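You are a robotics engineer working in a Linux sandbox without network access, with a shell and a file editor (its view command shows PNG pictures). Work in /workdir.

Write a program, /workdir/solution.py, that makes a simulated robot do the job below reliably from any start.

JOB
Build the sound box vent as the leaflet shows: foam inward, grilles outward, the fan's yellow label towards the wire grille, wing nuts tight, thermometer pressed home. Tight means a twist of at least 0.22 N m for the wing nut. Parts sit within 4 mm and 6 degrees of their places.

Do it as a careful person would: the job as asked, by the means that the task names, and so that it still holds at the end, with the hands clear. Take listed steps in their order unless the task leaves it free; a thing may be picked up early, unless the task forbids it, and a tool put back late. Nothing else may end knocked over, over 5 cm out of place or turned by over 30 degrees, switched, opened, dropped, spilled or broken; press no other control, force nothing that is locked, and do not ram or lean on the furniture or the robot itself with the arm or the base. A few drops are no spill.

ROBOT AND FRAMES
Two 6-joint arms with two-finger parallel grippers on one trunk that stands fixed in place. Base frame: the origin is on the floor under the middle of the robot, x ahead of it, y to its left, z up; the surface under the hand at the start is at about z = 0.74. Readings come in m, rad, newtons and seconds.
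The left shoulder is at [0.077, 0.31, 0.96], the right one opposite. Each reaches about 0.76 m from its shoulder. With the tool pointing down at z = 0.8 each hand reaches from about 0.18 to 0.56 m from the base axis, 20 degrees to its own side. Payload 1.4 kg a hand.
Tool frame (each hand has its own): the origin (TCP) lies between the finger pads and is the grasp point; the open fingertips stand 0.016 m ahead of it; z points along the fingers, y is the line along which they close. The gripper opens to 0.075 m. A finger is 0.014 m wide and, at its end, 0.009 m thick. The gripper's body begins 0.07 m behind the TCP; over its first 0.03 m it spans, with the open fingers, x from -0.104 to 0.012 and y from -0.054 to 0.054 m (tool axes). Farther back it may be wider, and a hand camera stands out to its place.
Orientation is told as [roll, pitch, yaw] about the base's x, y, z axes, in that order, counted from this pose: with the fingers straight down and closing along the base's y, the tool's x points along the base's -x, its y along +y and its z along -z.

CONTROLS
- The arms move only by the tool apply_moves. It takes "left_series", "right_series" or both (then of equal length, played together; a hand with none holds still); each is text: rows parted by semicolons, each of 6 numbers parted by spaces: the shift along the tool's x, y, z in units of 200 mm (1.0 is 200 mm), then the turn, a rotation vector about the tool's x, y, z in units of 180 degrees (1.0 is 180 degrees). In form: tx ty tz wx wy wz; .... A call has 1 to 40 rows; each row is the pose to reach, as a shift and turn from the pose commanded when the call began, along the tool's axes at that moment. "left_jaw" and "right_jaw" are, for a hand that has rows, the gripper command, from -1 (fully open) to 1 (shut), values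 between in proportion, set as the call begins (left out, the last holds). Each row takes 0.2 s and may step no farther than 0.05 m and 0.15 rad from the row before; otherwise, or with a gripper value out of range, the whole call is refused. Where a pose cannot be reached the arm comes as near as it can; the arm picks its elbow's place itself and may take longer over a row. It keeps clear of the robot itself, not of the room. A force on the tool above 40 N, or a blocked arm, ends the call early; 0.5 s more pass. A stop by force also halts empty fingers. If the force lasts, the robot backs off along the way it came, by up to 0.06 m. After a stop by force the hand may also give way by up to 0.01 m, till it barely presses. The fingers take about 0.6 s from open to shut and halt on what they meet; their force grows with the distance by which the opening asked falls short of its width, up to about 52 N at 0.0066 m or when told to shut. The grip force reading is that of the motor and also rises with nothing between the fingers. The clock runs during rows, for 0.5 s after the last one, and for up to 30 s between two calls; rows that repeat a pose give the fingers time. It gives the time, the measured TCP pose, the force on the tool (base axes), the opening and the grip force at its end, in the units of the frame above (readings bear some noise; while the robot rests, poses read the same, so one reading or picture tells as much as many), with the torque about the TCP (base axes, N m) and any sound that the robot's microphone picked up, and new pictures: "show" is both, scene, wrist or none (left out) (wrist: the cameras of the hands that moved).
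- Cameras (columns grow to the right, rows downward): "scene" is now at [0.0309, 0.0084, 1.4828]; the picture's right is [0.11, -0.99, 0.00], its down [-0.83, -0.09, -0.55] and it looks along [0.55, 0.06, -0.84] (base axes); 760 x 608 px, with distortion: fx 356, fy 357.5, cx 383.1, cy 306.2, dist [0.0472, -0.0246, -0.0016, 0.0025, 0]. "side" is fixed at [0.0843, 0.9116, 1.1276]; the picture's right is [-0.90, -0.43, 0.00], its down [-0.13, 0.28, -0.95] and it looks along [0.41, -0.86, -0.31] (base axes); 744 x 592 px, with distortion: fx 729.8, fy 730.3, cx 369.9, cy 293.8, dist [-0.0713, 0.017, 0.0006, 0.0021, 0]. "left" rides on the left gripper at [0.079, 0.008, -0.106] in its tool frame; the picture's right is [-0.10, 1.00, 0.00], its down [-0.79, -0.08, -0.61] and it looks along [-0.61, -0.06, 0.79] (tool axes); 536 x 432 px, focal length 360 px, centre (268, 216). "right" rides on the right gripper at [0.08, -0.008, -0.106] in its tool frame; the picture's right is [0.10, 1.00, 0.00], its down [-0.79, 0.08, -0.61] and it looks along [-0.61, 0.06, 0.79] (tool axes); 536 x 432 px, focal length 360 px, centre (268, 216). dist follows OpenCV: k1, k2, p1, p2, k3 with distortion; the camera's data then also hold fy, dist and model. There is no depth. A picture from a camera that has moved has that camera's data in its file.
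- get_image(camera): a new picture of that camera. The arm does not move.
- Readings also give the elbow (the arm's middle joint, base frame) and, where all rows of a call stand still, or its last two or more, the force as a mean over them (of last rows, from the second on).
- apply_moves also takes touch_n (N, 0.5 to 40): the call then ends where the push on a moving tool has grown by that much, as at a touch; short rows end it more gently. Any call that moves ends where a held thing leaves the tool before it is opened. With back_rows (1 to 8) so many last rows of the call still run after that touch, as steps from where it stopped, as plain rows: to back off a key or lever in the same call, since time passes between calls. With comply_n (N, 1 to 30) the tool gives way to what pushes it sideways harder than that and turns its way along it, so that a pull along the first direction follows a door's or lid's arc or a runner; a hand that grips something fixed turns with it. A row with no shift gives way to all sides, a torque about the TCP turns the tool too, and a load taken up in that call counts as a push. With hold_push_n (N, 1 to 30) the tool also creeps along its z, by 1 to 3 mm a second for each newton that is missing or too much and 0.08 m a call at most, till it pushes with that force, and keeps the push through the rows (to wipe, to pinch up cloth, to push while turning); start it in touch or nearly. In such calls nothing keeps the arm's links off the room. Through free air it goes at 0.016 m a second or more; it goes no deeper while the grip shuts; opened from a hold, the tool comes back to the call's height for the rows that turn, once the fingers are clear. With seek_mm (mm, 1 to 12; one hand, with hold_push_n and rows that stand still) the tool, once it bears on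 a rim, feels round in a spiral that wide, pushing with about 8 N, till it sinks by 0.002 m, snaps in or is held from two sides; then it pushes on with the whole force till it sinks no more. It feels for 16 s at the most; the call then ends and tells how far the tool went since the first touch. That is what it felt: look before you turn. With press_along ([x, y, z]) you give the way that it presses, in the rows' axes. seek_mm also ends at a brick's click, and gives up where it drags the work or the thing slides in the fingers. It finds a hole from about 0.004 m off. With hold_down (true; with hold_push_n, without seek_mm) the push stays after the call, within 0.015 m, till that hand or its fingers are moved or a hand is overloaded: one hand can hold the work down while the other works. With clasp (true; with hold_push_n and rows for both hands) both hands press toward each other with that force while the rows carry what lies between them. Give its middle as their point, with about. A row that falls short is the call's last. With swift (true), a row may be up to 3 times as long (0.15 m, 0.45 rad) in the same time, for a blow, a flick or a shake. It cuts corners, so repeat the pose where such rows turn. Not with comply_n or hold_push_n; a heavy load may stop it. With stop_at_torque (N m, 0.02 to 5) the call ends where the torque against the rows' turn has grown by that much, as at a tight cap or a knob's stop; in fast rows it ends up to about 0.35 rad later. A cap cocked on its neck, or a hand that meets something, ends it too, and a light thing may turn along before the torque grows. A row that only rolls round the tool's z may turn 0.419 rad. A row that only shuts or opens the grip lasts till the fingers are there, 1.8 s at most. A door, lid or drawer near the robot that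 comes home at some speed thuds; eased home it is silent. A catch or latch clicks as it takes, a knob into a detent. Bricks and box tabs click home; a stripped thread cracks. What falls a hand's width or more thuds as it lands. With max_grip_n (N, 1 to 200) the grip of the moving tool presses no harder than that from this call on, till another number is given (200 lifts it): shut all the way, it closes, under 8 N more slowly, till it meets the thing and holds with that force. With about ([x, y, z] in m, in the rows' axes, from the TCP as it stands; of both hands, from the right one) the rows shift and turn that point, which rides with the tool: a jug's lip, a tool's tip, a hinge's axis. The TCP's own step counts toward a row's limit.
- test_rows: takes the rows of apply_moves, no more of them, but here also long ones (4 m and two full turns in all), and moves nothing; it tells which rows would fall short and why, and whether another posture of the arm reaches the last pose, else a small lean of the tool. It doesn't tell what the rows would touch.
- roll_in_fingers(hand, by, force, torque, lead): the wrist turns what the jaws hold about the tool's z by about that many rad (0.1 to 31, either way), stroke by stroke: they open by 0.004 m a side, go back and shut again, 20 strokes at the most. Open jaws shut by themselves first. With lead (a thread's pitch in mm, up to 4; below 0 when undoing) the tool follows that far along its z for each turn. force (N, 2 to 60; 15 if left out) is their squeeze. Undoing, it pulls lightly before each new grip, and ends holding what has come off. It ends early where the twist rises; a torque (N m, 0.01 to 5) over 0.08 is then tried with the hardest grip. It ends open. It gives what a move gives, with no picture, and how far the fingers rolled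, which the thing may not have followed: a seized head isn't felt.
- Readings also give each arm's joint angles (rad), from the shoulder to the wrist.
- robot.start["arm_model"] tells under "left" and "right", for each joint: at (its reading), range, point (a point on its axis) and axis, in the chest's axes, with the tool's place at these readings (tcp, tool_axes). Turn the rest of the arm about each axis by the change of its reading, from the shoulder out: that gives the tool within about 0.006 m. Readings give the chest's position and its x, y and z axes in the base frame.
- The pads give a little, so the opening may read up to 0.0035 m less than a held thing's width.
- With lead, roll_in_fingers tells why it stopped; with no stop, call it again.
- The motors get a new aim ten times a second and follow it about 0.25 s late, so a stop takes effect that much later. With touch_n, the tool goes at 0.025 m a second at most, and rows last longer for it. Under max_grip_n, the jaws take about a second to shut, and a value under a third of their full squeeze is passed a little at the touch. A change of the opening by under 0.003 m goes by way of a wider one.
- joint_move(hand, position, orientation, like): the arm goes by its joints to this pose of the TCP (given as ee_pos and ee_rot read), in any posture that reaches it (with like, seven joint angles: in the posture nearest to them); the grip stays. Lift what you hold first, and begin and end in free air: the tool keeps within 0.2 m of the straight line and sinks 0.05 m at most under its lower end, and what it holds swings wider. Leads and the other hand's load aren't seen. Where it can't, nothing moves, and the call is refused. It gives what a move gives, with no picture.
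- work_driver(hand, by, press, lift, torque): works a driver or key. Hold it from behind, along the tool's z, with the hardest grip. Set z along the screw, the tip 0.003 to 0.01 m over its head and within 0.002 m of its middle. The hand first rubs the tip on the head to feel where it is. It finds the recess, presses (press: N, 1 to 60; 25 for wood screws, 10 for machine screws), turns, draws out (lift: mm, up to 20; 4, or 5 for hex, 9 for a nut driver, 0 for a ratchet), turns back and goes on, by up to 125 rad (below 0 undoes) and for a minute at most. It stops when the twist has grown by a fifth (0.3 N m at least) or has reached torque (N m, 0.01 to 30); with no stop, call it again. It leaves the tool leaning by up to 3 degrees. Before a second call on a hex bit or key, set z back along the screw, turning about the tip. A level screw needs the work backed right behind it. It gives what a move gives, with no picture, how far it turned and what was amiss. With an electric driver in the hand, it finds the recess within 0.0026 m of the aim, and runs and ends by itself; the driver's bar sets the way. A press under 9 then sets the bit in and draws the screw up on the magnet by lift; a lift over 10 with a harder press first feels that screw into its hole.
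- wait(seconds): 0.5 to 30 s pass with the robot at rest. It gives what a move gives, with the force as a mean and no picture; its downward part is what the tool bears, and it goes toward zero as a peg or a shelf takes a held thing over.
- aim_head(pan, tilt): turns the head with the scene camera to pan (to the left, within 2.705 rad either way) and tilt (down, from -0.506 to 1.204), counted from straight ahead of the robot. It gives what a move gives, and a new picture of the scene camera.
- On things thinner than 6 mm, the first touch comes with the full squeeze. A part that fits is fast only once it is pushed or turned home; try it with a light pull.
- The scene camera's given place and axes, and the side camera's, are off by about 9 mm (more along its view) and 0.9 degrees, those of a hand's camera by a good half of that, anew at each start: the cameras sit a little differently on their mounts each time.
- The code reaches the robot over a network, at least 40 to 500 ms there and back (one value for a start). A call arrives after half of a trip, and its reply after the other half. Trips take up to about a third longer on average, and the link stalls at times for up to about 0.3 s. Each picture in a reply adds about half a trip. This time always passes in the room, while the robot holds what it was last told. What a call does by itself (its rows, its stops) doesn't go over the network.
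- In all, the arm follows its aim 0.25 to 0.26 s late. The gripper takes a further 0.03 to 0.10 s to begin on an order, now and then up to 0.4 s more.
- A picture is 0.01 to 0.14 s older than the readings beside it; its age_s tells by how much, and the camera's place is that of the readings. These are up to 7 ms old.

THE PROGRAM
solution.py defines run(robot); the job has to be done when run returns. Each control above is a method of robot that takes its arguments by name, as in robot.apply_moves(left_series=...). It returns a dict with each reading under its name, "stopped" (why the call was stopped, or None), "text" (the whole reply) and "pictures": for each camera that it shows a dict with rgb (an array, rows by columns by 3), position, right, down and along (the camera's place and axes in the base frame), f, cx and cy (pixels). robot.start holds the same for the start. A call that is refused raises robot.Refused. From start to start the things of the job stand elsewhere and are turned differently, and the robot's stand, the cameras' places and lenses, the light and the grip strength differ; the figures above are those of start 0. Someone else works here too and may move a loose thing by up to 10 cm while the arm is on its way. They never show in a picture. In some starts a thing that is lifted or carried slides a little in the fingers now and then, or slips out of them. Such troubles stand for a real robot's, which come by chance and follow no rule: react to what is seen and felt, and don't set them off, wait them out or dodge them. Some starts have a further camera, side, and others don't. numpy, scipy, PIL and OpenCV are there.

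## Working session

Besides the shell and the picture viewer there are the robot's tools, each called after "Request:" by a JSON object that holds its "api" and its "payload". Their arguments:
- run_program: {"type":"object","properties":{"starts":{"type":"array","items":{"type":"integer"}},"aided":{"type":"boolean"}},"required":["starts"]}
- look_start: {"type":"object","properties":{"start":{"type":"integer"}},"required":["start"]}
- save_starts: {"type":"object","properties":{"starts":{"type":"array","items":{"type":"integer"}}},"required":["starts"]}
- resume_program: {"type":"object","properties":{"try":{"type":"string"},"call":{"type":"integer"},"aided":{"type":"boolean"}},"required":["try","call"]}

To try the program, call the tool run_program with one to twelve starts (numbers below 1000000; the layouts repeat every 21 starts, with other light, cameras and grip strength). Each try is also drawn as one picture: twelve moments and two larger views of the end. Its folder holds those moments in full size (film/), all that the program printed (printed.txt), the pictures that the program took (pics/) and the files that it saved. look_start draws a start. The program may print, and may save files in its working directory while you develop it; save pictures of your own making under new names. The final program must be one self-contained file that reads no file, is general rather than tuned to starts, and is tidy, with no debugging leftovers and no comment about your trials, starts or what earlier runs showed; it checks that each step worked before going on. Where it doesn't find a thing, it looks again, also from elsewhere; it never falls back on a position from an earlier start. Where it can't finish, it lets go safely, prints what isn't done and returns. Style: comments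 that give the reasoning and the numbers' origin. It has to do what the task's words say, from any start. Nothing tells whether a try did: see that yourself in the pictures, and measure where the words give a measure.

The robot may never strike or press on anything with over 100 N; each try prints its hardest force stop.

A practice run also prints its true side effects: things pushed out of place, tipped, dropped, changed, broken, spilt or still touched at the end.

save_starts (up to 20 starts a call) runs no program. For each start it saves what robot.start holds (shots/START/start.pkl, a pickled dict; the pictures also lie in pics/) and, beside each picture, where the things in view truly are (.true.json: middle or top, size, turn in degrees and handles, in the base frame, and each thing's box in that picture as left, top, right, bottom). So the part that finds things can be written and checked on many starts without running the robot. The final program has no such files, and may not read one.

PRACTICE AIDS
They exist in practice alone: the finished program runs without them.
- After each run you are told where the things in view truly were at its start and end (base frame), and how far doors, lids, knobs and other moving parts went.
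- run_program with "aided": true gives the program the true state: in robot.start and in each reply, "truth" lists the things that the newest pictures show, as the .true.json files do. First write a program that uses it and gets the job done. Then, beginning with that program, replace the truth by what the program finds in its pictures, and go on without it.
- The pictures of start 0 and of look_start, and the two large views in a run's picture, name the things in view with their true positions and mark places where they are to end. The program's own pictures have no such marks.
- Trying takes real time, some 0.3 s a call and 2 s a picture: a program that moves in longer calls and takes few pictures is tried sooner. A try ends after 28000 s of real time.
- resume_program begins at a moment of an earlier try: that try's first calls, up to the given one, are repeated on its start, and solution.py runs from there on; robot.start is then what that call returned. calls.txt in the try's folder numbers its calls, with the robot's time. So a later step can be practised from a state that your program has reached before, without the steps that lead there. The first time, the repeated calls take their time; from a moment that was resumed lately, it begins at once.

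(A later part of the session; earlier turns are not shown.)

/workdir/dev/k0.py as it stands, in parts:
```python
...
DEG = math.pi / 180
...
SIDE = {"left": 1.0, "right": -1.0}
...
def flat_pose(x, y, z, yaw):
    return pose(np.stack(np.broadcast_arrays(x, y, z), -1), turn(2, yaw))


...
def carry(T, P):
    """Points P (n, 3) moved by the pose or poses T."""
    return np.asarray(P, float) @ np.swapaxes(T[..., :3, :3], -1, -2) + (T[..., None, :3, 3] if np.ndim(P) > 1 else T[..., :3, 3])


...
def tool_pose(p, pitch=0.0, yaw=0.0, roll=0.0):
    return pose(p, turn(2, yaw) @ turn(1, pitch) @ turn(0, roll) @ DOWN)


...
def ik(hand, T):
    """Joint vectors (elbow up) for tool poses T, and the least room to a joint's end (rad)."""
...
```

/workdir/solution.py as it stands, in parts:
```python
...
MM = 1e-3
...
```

View /workdir/start0/pics/000_scene.png

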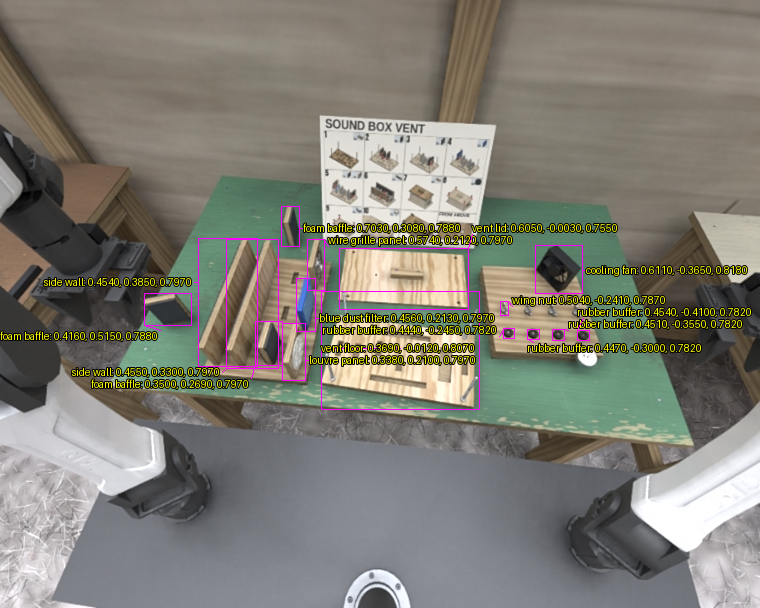

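```bash
cd /workdir; export OMP_NUM_THREADS=1 OPENBLAS_NUM_THREADS=1; ls runs/008_start44 runs/007_start4 runs/007_start4/pics | head -80; cat dev/mont.py dev/crop.py; time python tmp/c10.py 008_start44 008_start47
```

```text
runs/007_start4:
calls.txt
film
film.png
log.pkl
out.txt
pics
printed.txt
solution.py

runs/007_start4/pics:
000_left.json
000_left.png
000_right.json
000_right.png
000_scene.json
000_scene.png
000_side.json
000_side.png
003_right.json
003_right.png
006_right.json
006_right.png
007_right.json
007_right.png
012_right.json
012_right.png
013_right.json
013_right.png
015_right.json
015_right.png
018_right.json
018_right.png
021_right.json
021_right.png
023_left.json
023_left.png
024_left.json
024_left.png
026_left.json
026_left.png
027_left.json
027_left.png
028_left.json
028_left.png
030_right.json
030_right.png
031_left.json
031_left.png
032_right.json
032_right.png
035_left.json
035_left.png
039_left.json
039_left.png
041_left.json
041_left.png
043_left.json
043_left.png
044_left.json
044_left.png
045_left.json
045_left.png
047_left.json
047_left.png
048_right.json
048_right.png
049_left.json
049_left.png
051_right.json
051_right.png
053_left.json
053_left.png
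057_left.json
057_left.png
059_left.json
059_left.png
060_left.json
060_left.png
061_left.json
import sys,cv2,numpy as np
# usage: mont.py out scale cols files...
out,sc,cols=sys.argv[1],float(sys.argv[2]),int(sys.argv[3])
ims=[]
for f in sys.argv[4:]:
    rot=f.endswith(':r'); f=f[:-2] if rot else f
    im=cv2.imread(f)
    if rot: im=im[::-1,::-1].copy()
    im=cv2.resize(im,None,fx=sc,fy=sc,interpolation=cv2.INTER_CUBIC if sc>1 else cv2.INTER_AREA)
    cv2.putText(im,f.split('/')[-1][:-4],(4,14),0,.5,(0,255,255),1)
    ims.append(im)
H=max(i.shape[0] for i in ims);W=max(i.shape[1] for i in ims)
rows=(len(ims)+cols-1)//cols
o=np.zeros((rows*H,min(cols,len(ims))*W,3),np.uint8)
for k,i in enumerate(ims): o[k//cols*H:k//cols*H+i.shape[0],k%cols*W:k%cols*W+i.shape[1]]=i
cv2.imwrite(out,o)
import sys,cv2,numpy as np
# crop.py out scale cols file:x0,y0,x1,y1[:r] ...   (coordinates after the optional half turn)
out,sc,cols=sys.argv[1],float(sys.argv[2]),int(sys.argv[3])
ims=[]
for a in sys.argv[4:]:
    p=a.split(':'); im=cv2.imread(p[0])
    if 'r' in p[2:]: im=im[::-1,::-1]
    x0,y0,x1,y1=map(int,p[1].split(','))
    ims.append(cv2.resize(im[y0:y1,x0:x1],None,fx=sc,fy=sc,interpolation=cv2.INTER_CUBIC))
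H=max(i.shape[0] for i in ims);W=max(i.shape[1] for i in ims)
rows=(len(ims)+cols-1)//cols
o=np.zeros((rows*H,min(cols,len(ims))*W,3),np.uint8)
for k,i in enumerate(ims): o[k//cols*H:k//cols*H+i.shape[0],k%cols*W:k%cols*W+i.shape[1]]=i
cv2.imwrite(out,o)
== 008_start44
left [0.24 0.24 0.02 0.17 0.   0.   0.   0.   0.   0.   0.   0.7  0.  ] dT [ -0.5  25.9  -2.2 -53.3  16.9  15.1] 1.1s
left [0.52 0.47 0.   0.29 0.3  0.   0.   0.   0.   0.   0.   0.66 0.  ] dT [ -0.2   0.5   6.1 -12.7  23.2  -2.2] 0.7s
right [0.37 0.   0.   0.   0.   0.38 0.01 0.   0.   0.   0.74 0.   0.  ] dT [ 6.9  2.9 -0.4  0.6 37.5 -1.9] 1.1s
right [0.32 0.21 0.24 0.35 0.   0.   0.   0.02 0.   0.   0.   0.61 0.  ] dT [  0.7  -1.2   2.2   2.8  -4.5 -35.9] 1.0s
right [0.6  0.22 0.   0.   0.   0.   0.   0.   0.   0.01 0.   0.   0.  ] dT [-0.  -0.  -0.   0.2 -0.1  0.3] 0.5s
[ 2.22   0.89  -0.984  2.991  1.91  -2.238]
[ 0.44   0.21   0.549  0.976 -0.406  1.221]
   floor [ 8. 19.  0.] 1   lid [ 8. 24.  1.] 1   fan [14. 21. -0.] -180   baffle [ 5. 24. -0.] 0   baffle [ 1. 26. -0.] -179   baffle [ 3. 20. -0.] -2
== 008_start47
left [0.33 0.74 0.   0.   0.   0.44 0.   0.   0.   0.   0.77 0.61 0.  ] dT [ -1.5  11.5  -0.3 -12.2  11.    8.4] 1.1s
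left [0.53 0.57 0.   0.47 0.   0.39 0.   0.   0.   0.   0.77 0.54 0.  ] dT [  1.8  -2.1  -1.8   5.    7.2 -11.4] 1.0s
right [0.56 0.73 0.   0.   0.   0.   0.   0.   0.   0.   0.   0.58 0.  ] dT [ -2.1   6.1   0.8 -28.3   9.5  34.7] 1.1s
right [0.62 0.8  0.72 0.   0.   0.   0.   0.   0.   0.35 0.   0.   0.  ] dT [ 1.2 -1.6 -1.1 -2.7 11.   3.7] 0.5s
[ 0.775  0.118 -0.651  1.443 -0.008 -0.791]
[-0.343  0.854 -1.438  1.205  1.935 -1.756]
   floor [2. 5. 0.] 0   lid [3. 6. 0.] 1   fan [ 5.  4. -0.] -179   baffle [ 0.  8. -0.] 1   baffle [ 0.  7. -0.] 179   baffle [0. 7. 0.] 0
real	0m47.987s
user	0m47.149s
sys	0m0.567s
```

View /workdir/tmp/a.png

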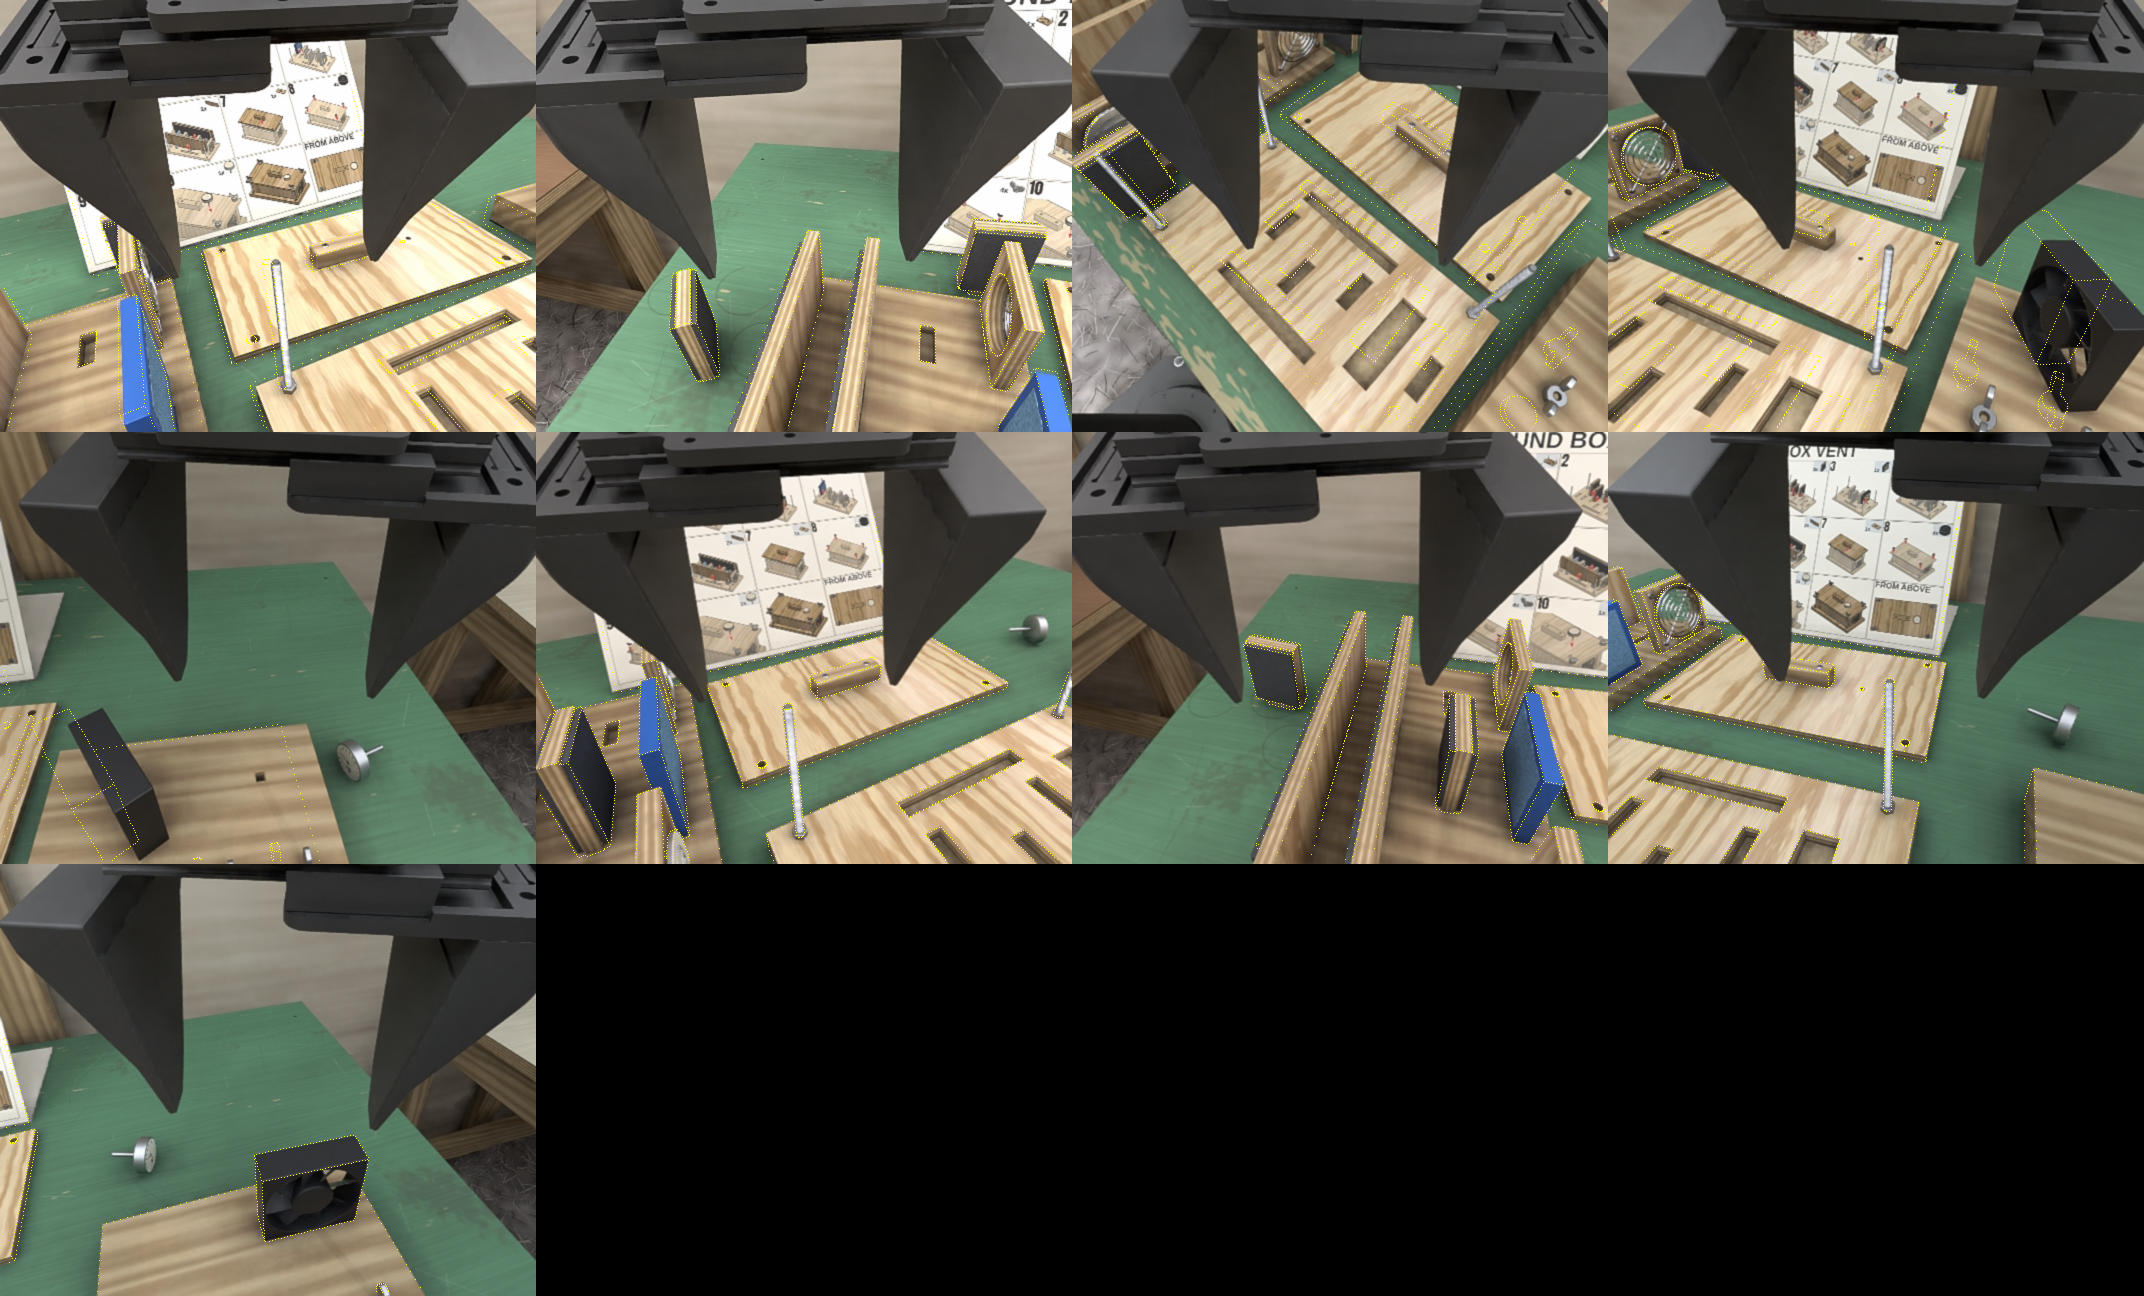

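```bash
cd /workdir; export OMP_NUM_THREADS=1 OPENBLAS_NUM_THREADS=1; cat dev/truth.py; cat > tmp/r2.py <<'E'
exec(open('/workdir/dev/lib.py').read())
for st in range(21):
    f=glob.glob(f'shots/{st}/pics/*scene.true.json')[0]; tr=json.load(open(f)); tr=tr['things'] if isinstance(tr,dict) else tr
    F=[t for t in tr if t['name']=='vent floor'][0]; Ld=[t for t in tr if t['name']=='vent lid'][0]
    T=flat_pose(F['centre'][0],F['centre'][1],.758,F['yaw']*DEG); out=[]
    for s in STUDS:
        p=carry(T,[s[0]*MM,s[1]*MM,.132]); best=[]
        for h in SIDE:
            y=np.arange(-180,180,3)*DEG
            best.append(3*(ik(h,tool_pose(np.tile(p,(len(y),1)),0*y,y))[1]>.02).sum())
        out.append(max(best))
    print(st,np.round(F['centre'][:2],3),round(F['yaw']),np.round(Ld['centre'][:2],3),round(Ld['yaw']),out)
E
python tmp/r2.py; grep -h -i -A3 "side eff" runs/007_start4/printed.txt | head; cat runs/007_start4/out.txt | head -40
```

```text
import json
def layout(l):
    th=json.load(open(f'/workdir/shots/{l}/pics/000_scene.true.json'))['things']; d={}
    for t in th: d.setdefault(t['name'],[]).append(t)
    return d
0 [ 0.369 -0.012] -93 [ 0.605 -0.003] 92 [np.int64(249), np.int64(243), np.int64(249), np.int64(243)]
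1 [0.434 0.05 ] -88 [0.64 0.05] -90 [np.int64(249), np.int64(243), np.int64(246), np.int64(57)]
2 [ 0.385 -0.1  ] -90 [ 0.585 -0.098] -93 [np.int64(246), np.int64(126), np.int64(252), np.int64(243)]
3 [0.385 0.1  ] -90 [0.59 0.1 ] -90 [np.int64(252), np.int64(243), np.int64(246), np.int64(126)]
4 [0.471 0.109] -86 [0.671 0.107] -89 [np.int64(246), np.int64(126), np.int64(246), np.int64(0)]
5 [ 0.433 -0.01 ] -86 [0.661 0.007] -87 [np.int64(246), np.int64(162), np.int64(246), np.int64(111)]
6 [0.461 0.033] -90 [0.707 0.044] -94 [np.int64(246), np.int64(84), np.int64(246), np.int64(24)]
7 [ 0.495 -0.028] -90 [ 0.698 -0.047] -86 [np.int64(246), np.int64(0), np.int64(246), np.int64(0)]
8 [ 0.484 -0.036] -90 [ 0.699 -0.058] -96 [np.int64(243), np.int64(0), np.int64(246), np.int64(27)]
9 [ 0.377 -0.087] -81 [ 0.59 -0.05] -90 [np.int64(246), np.int64(243), np.int64(252), np.int64(243)]
10 [0.408 0.112] -92 [0.66  0.121] -90 [np.int64(249), np.int64(246), np.int64(246), np.int64(66)]
11 [0.443 0.062] -92 [0.636 0.105] -89 [np.int64(246), np.int64(141), np.int64(246), np.int64(54)]
12 [ 0.456 -0.028] -90 [ 0.691 -0.003] -87 [np.int64(246), np.int64(45), np.int64(246), np.int64(93)]
13 [ 0.374 -0.063] -83 [ 0.587 -0.055] -92 [np.int64(246), np.int64(243), np.int64(252), np.int64(243)]
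14 [ 0.354 -0.087] -91 [ 0.624 -0.06 ] -90 [np.int64(249), np.int64(243), np.int64(252), np.int64(246)]
15 [ 0.376 -0.026] -92 [0.59 0.  ] -90 [np.int64(249), np.int64(246), np.int64(249), np.int64(246)]
16 [0.435 0.05 ] -90 [0.64 0.05] -90 [np.int64(249), np.int64(186), np.int64(246), np.int64(72)]
17 [ 0.373 -0.006] -92 [0.59 0.  ] -90 [np.int64(249), np.int64(243), np.int64(249), np.int64(246)]
18 [ 0.48  -0.092] -84 [ 0.707 -0.105] -91 [np.int64(243), np.int64(0), np.int64(246), np.int64(24)]
19 [0.461 0.094] 93 [0.705 0.12 ] -92 [np.int64(0), np.int64(246), np.int64(147), np.int64(249)]
20 [ 0.475 -0.088] -93 [ 0.692 -0.08 ] -91 [np.int64(243), np.int64(0), np.int64(246), np.int64(99)]
unreachable right [ 0.53 -0.41  0.93] [-0.22  1.16  0.24  1.66  0.02  0.22]
3 right [ 0.53 -0.41  0.84] dq [ 0.02  1.21 -1.43  0.82 -0.91 -0.69] dp [0.4 1.9 3.6] None [-5.0, 1.7, -0.8] 0.075 5.2
4 right [ 0.52 -0.41  0.93] dq [-0.58 -1.31  1.06 -2.7   1.19  0.05] dp [-6.3  3.  -8. ] None [2.9, -1.1, 0.2] 0.075 7.0
5 right [ 0.52 -0.41  0.8 ] dq [-0.49  0.75  0.67 -1.44  0.84  0.02] dp [0.9 1.4 7.2] None [0.5, -0.6, 0.5] 0.075 8.8
unreachable right [ 0.53 -0.41  0.93] [-0.28  1.15  0.24  1.7  -0.07 -0.94]
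6 right [ 0.53 -0.41  0.84] dq [-0.38  1.18 -0.61  0.62 -0.56 -1.06] dp [2.6 3.8 7.1] None [-5.7, 1.9, -0.1] 0.075 12.2
7 right [ 0.4 -0.3  1. ] dq [ 0.38 -0.65  0.42 -0.87  0.7   1.62] dp [-1.6 -3.  -2. ] None [2.0, -0.2, 1.9] 0.075 15.2
8 right [ 0.4  -0.06  1.  ] dq [ 0.39 -0.48  0.56 -1.04  1.47  1.54] dp [ 1.9 -5.6 -3.3] None [1.3, -0.4, 1.4] 0.075 18.4
unreachable left [0.42 0.16 0.98] [-0.33  0.65  0.96  1.53 -0.    0.33]
unreachable left [0.42 0.16 0.98] [-0.33  0.65  0.96  1.53 -0.    0.33]
11 left [0.42 0.16 0.98] dq [-0.13  0.97 -0.88  0.38  0.91 -0.5 ] dp [-3.  -0.7  1.9] None [-3.7, 1.4, -0.5] 0.075 23.3
13 left [0.42 0.16 0.98] dq [ 0.01  0.92 -0.79  0.34  0.53 -0.51] dp [-2.7 -0.6  2.2] None [-2.0, 1.0, -1.5] 0.0001 25.8
15 left [0.42 0.16 0.98] dq [ 0.39 -1.4   1.17 -0.58  0.55  0.6 ] dp [ 0.5 -4.4 -3.5] None [3.4, -2.2, 0.2] 0.0748 31.9
17 left [0.468 0.379 0.95 ] dq [ 0.1  -1.58  0.78 -0.77 -0.98 -1.68] dp [-0.7  0.7 -7.5] None [2.6, 0.6, 0.9] 0.0448 35.0
18 left [0.468 0.379 0.88 ] dq [ 0.06  0.41  0.82 -0.73 -0.55 -0.44] dp [1.6 1.2 6.4] None [0.0, -0.2, 1.4] [0.08, 0.03, 0.06] 0.0448 0.1 36.9 
19 left [0.468 0.379 0.835] dq [ 0.06  1.03  0.67 -0.71 -0.58 -0.41] dp [2.8 1.5 9.8] None [0.1, 0.0, 1.4] [0.04, 0.06, 0.03] 0.0448 0.0 38.7 
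20 left [0.468 0.379 0.835] dq [ 0.06  1.07  0.51 -0.26 -0.52 -0.43] dp [3.9 1.5 9.6] None [0.1, 0.3, 3.7] [0.01, 0.09, 0.06] 0.0199 50.4 40.6 
21 left [0.468 0.379 0.97 ] dq [ 0.07 -1.2  -1.18  0.95 -0.47 -0.38] dp [ -0.7   0.4 -13.5] None [-0.2, 0.3, -2.5] [0.0, -0.04, 0.05] 0.0199 50.5 43.3 
22 left [0.42 0.18 1.03] dq [ 0.04 -1.39 -0.93  0.48  0.8   0.72] dp [ -0.2  -2.1 -12.8] None [-0.6, 0.1, -2.1] 0.0199 45.7
[{'name': 'foam baffle', 'centre': [0.413, 0.182, 0.969], 'size': [0.06, 0.021, 0.096], 'yaw': -1.0, 'tilt': 3, 'foot_top_z': [0.919, 1.019]}, {'name': 'foam baffle', 'centre': [0.572, 0.603, 0.788], 'size': [0.06, 0.021, 0.096], 'yaw': 20.0, 'tilt': 0, 'foot_top_z': [0.74, 0.836]}, {'name': 'foam baffle', 'centre': [0.678, 0.383, 0.797], 'size': [0.06, 0.021, 0.096], 'yaw': 1.0, 'tilt': 0, 'foot_top_z': [0.749, 0.845]}]
24 left [0.42 0.18 1.03] dq [ 0.19 -0.26 -1.07  0.46 -1.   -1.11] dp [-1.2  1.5 -6.3] None [-1.9, -0.3, -3.0] 0.0199 49.2
[{'name': 'foam baffle', 'centre': [0.417, 0.188, 0.976], 'size': [0.06, 0.021, 0.096], 'yaw': -60.0, 'tilt': 2, 'foot_top_z': [0.926, 1.025]}, {'name': 'foam baffle', 'centre': [0.572, 0.603, 0.788], 'size': [0.06, 0.021, 0.096], 'yaw': 20.0, 'tilt': 0, 'foot_top_z': [0.74, 0.836]}, {'name': 'foam baffle', 'centre': [0.678, 0.383, 0.797], 'size': [0.06, 0.021, 0.096], 'yaw': 1.0, 'tilt': 0, 'foot_top_z': [0.749, 0.845]}]
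26 left [0.468 0.379 0.97 ] dq [ 0.21  0.97  0.58 -0.69  0.45  1.22] dp [-0.4 -2.   9.2] None [-0.4, 0.2, 1.6] 0.0199 52.4
27 left [0.468 0.379 0.84 ] dq [ 0.12  1.64  1.07 -2.98  0.31  0.47] dp [-2.8 -2.  15. ] None [-0.3, 0.4, 7.3] [-0.07, 0.1, -0.01] 0.0199 49.9 54.9 
28 left [0.468 0.379 0.83 ] dq [ 0.04  2.47  1.97 -4.59  0.32  0.44] dp [-2.5 -1.4 24.1] None [-0.3, 0.1, 12.9] [-0.07, 0.22, -0.03] 0.0199 49.9 56.2 
29 left [0.468 0.379 0.83 ] dq [ 0.01  0.56  0.8  -0.83  0.35  0.49] dp [ 2.7 -0.2  7.1] None [0.6, -0.7, 0.6] [-0.01, 0.07, -0.05] 0.0447 0.0 58.1 
30 left [0.468 0.379 0.95 ] dq [ 0.01 -1.19 -0.91  1.41  0.38  0.38] dp [  1.9  -0.5 -12.1] None [0.1, 0.5, -1.6] [-0.03, -0.05, -0.02] 0.0447 0.1 60.1 
31 left [0.456 0.32  0.95 ] dq [-0.12 -1.51  0.87 -0.91  1.37  1.38] dp [-0.2 -2.1 -6.1] None [4.5, -0.7, 0.2] 0.0447 61.5
32 left [0.456 0.32  0.88 ] dq [-0.04  0.71  1.08 -0.96  0.86  0.72] dp [ 2.9 -1.5  9.3] None [1.1, 0.2, 0.1] [0.0, 0.06, -0.01] 0.0447 0.0 63.3 
33 left [0.456 0.32  0.835] dq [-0.04  0.93  0.77 -0.87  0.86  0.72] dp [ 3.1 -1.5  9.2] None [-0.1, 0.8, 1.2] [-0.03, 0.03, -0.05] 0.0447 0.0 65.1 
34 left [0.456 0.32  0.835] dq [ 0.03  0.93  0.7  -0.55  0.51  0.26] dp [ 4.  -1.3  9. ] None [0.2, 1.7, 4.9] [-0.01, 0.11, 0.0] 0.0137 49.6 67.1 
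35 left [0.456 0.32  0.97 ] dq [ 0.12 -1.37 -0.83  0.65  0.45  0.2 ] dp [ -0.5  -2.  -12.7] None [0.4, 1.3, -1.8] [-0.03, -0.05, -0.05] 0.0137 50.1 69.7 
36 left [0.42 0.18 1.03] dq [ 0.15 -1.73 -0.29  0.17  0.8   0.71] dp [  0.6  -3.2 -12.1] None [0.9, -0.8, -2.4] 0.0137 71.6
[{'name': 'louvre panel', 'centre': [0.414, 0.182, 0.97], 'size': [0.088, 0.015, 0.096], 'yaw': -2.0, 'tilt': 5, 'foot_top_z': [0.919, 1.02]}]
38 left [0.42 0.18 1.03] dq [ 0.2  -0.54 -0.63  0.33 -0.86 -1.02] dp [-0.2  0.7 -6.1] None [-1.8, -0.2, -1.7] 0.0137 75.0
[{'name': 'louvre panel', 'centre': [0.419, 0.187, 0.976], 'size': [0.088, 0.015, 0.096], 'yaw': -61.0, 'tilt': 2, 'foot_top_z': [0.926, 1.026]}]
40 left [0.456 0.32  0.97 ] dq [ 0.3  -0.31  0.51 -0.85  0.58  1.46] dp [-1.3 -2.7  0.1] None [1.9, 0.5, -0.3] 0.0137 78.2
41 left [0.456 0.32  0.84 ] dq [ 0.3   1.58  1.17 -3.16  0.42  0.57] dp [-3.1 -3.  14.4] None [0.4, -0.3, 8.1] [-0.01, 0.14, -0.03] 0.0137 49.7 80.7 
42 left [0.456 0.32  0.83 ] dq [ 0.28  2.54  1.95 -4.73  0.42  0.53] dp [-2.8 -2.9 23.5] None [-1.7, -0.4, 13.9] [0.0, 0.15, -0.06] 0.0137 49.7 82.0 
43 left [0.456 0.32  0.83 ] dq [ 0.3   0.55  0.76 -0.79  0.33  0.28] dp [ 2.7 -2.7  6.6] None [-0.3, -0.6, 0.5] [0.02, 0.02, -0.02] 0.0443 0.1 83.9 
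```

```bash
cd /workdir; export OMP_NUM_THREADS=1 OPENBLAS_NUM_THREADS=1; df -h . | tail -1; cat > tmp/x.py <<'E'
import pickle,glob
seen=set()
for f in ['runs/007_start4/log.pkl','runs/005_start0/log.pkl','runs/004_start0/log.pkl']:
    try: L=pickle.load(open(f,'rb'))
    except Exception as e: print(f,e); continue
    for e in L:
        o=e[-1]
        if not isinstance(o,dict): continue
        k=tuple(sorted(x for x in o))
        if k not in seen:
            seen.add(k); print(f,e[0],[x for x in k if not x.startswith(('left_','right_'))], o.get('stopped'))
            if any('reach' in x for x in k): print(o['text'][:700])
E
python tmp/x.py; head -5 runs/007_start4/calls.txt | cut -c1-200
```

```text
/dev/vda        252G  2.1G   80G   3% /
runs/007_start4/log.pkl start ['arm_model', 'chest axes', 'chest position', 'head pan, tilt', 'pictures', 'stopped', 't', 'text', 'truth'] None
runs/007_start4/log.pkl joint_move ['chest axes', 'chest position', 'head pan, tilt', 'pictures', 'stopped', 't', 'text', 'truth'] None
runs/007_start4/log.pkl apply_moves ['chest axes', 'chest position', 'head pan, tilt', 'pictures', "right joints allow a turn about the tool's z of", 'stopped', 't', 'text', 'truth'] None
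runs/007_start4/log.pkl get_image ['pictures', 'stopped', 'taken', 'text', 'truth'] None
runs/007_start4/log.pkl apply_moves ['chest axes', 'chest position', 'head pan, tilt', "left joints allow a turn about the tool's z of", 'pictures', 'stopped', 't', 'text', 'truth'] None
runs/007_start4/log.pkl apply_moves ['chest axes', 'chest position', 'head pan, tilt', "left joints allow a turn about the tool's z of", 'pictures', 'stopped', 't', 'text', 'truth'] None
runs/007_start4/log.pkl apply_moves ['chest axes', 'chest position', 'head pan, tilt', 'left hand out of reach, approached as far as the arm can', "left joints allow a turn about the tool's z of", 'pictures', 'stopped', 't', 'text', 'truth'] None
t: 94.4
left_ee_pos: [0.5792, 0.3248, 0.9337]
left_ee_rot: [0.005, -0.314, 0.01]
left_wrist_force: [-3.0, 0.2, 0.4]
left_wrist_torque: [0.02, -0.06, 0.05]
left_grip_width: 0.0107
left_grasp_force: 50.2
left_joint angles: [-0.047, 1.066, 0.0, 0.386, 1.375, 1.564, -0.035]
left_elbow: [0.309, 0.3134, 1.0875]
left hand out of reach, approached as far as the arm can: row 5 (row 5: joint 4 at its end (1 is at the shoulder); short by 0.01 m and 0.0 rad)
right_ee_pos: [0.3999, -0.062, 0.9968]
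right_ee_rot: [0.018, -0.857, 1.368]
right_wrist_force: [0.5, 0.8, 0.0]
right_wrist_torque: [-0.08, 0.04, -0.06]
right_grip_width: 0.075
right_grasp_force: 0.0
right_joint angles: [0.415, 0.157, 0.0, 1.733, 0.6
runs/007_start4/log.pkl apply_moves ['chest axes', 'chest position', 'head pan, tilt', 'left hand out of reach, approached as far as the arm can', "left joints allow a turn about the tool's z of", 'pictures', 'stopped', 'stopped in row 5 (left hand)', 't', 'text', 'truth'] stopped in row 5 (left hand): the held thing left the tool; the commanded pose is now the measured one
t: 111.6
left_ee_pos: [0.5964, 0.3707, 0.8433]
left_ee_rot: [-0.028, -0.269, 0.031]
left_wrist_force: [-0.3, -0.4, -2.5]
left_wrist_torque: [0.12, 0.06, -0.01]
left_grip_width: 0.0449
left_grasp_force: 0.1
left_joint angles: [-0.14, 1.33, 0.0, 0.227, 1.321, 1.515, -0.103]
left_elbow: [0.3338, 0.34, 1.0192]
left hand out of reach, approached as far as the arm can: row 5 (row 5: the arm can't take that pose from this posture; short by 0.02 m and 0.0 rad)
right_ee_pos: [0.4, -0.062, 0.997]
right_ee_rot: [0.015, -0.859, 1.37]
right_wrist_force: [0.3, 0.5, 0.5]
right_wrist_torque: [0.03, 0.02, -0.01]
right_grip_width: 0.075
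right_grasp_force: 0.1
right_joint angles: [0.414, 0.157, 0.0, 1.731, 0.6
runs/007_start4/log.pkl apply_moves ['chest axes', 'chest position', 'head pan, tilt', "left joints allow a turn about the tool's z of", 'pictures', 'stopped', 'stopped in row 2 (left hand)', 'stops so far', 't', 'text', 'truth'] stopped in row 2 (left hand): the force on the tool passed its limit at 40 N (the readings are from after the stop); the commanded pose is now the measured one
runs/007_start4/log.pkl apply_moves ['chest axes', 'chest position', 'head pan, tilt', 'left hand out of reach, approached as far as the arm can', "left joints allow a turn about the tool's z of", 'pictures', 'stopped', 'stops so far', 't', 'text', 'truth'] None
t: 133.1
left_ee_pos: [0.6168, 0.2696, 0.8309]
left_ee_rot: [-0.244, -0.344, -0.092]
left_wrist_force: [-1.5, -4.0, -1.2]
left_wrist_torque: [0.22, -0.14, 0.14]
left_grip_width: 0.0438
left_grasp_force: 0.1
left_joint angles: [-0.021, 1.321, 0.0, 0.318, 1.185, 1.29, -0.11]
left_elbow: [0.3361, 0.3084, 1.025]
left hand out of reach, approached as far as the arm can: row 4 (row 4: the arm can't take that pose from this posture; short by 0.01 m and 0.0 rad)
right_ee_pos: [0.4001, -0.0622, 0.997]
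right_ee_rot: [0.015, -0.859, 1.368]
right_wrist_force: [-0.6, 0.0, 0.3]
right_wrist_torque: [0.03, -0.02, -0.01]
right_grip_width: 0.075
right_grasp_force: 0.0
right_joint angles: [0.414, 0.157, 0.0, 1
runs/005_start0/log.pkl wait ['chest axes', 'chest position', 'head pan, tilt', 'pictures', 'stopped', 't', 'text', 'truth'] None
runs/005_start0/log.pkl apply_moves ['chest axes', 'chest position', 'head pan, tilt', 'pictures', 'right hand out of reach, approached as far as the arm can', "right joints allow a turn about the tool's z of", 'stopped', 't', 'text', 'truth'] None
t: 99.2
left_ee_pos: [0.2671, 0.4535, 0.9989]
left_ee_rot: [0.0, 0.005, 0.009]
left_wrist_force: [0.4, 0.4, 0.1]
left_wrist_torque: [-0.01, -0.03, 0.01]
left_grip_width: 0.0748
left_grasp_force: 0.1
left_joint angles: [-0.548, 0.091, 0.0, 1.656, 1.4, 1.574, -0.539]
left_elbow: [0.0973, 0.319, 1.2246]
right_ee_pos: [0.4407, -0.32, 0.9471]
right_ee_rot: [-0.007, 0.063, -0.014]
right_wrist_force: [-4.5, 0.5, -1.3]
right_wrist_torque: [0.0, -0.13, -0.07]
right_grip_width: 0.075
right_grasp_force: 0.0
right_joint angles: [-0.045, 0.693, 0.0, 1.035, 1.477, 1.58, -0.031]
right_elbow: [0.2476, -0.3078, 1.1624]
right hand out of reach, approached as far as the arm can: row 2 (row 2: joint 4 at its en
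runs/005_start0/log.pkl apply_moves ['chest axes', 'chest position', 'head pan, tilt', 'pictures', "right joints allow a turn about the tool's z of", 'stopped', 't', 'text', 'truth'] None
1 1.1 s joint_move
2 2.3 s joint_move
3 5.2 s apply_moves
4 7.0 s apply_moves
5 8.8 s apply_moves
```

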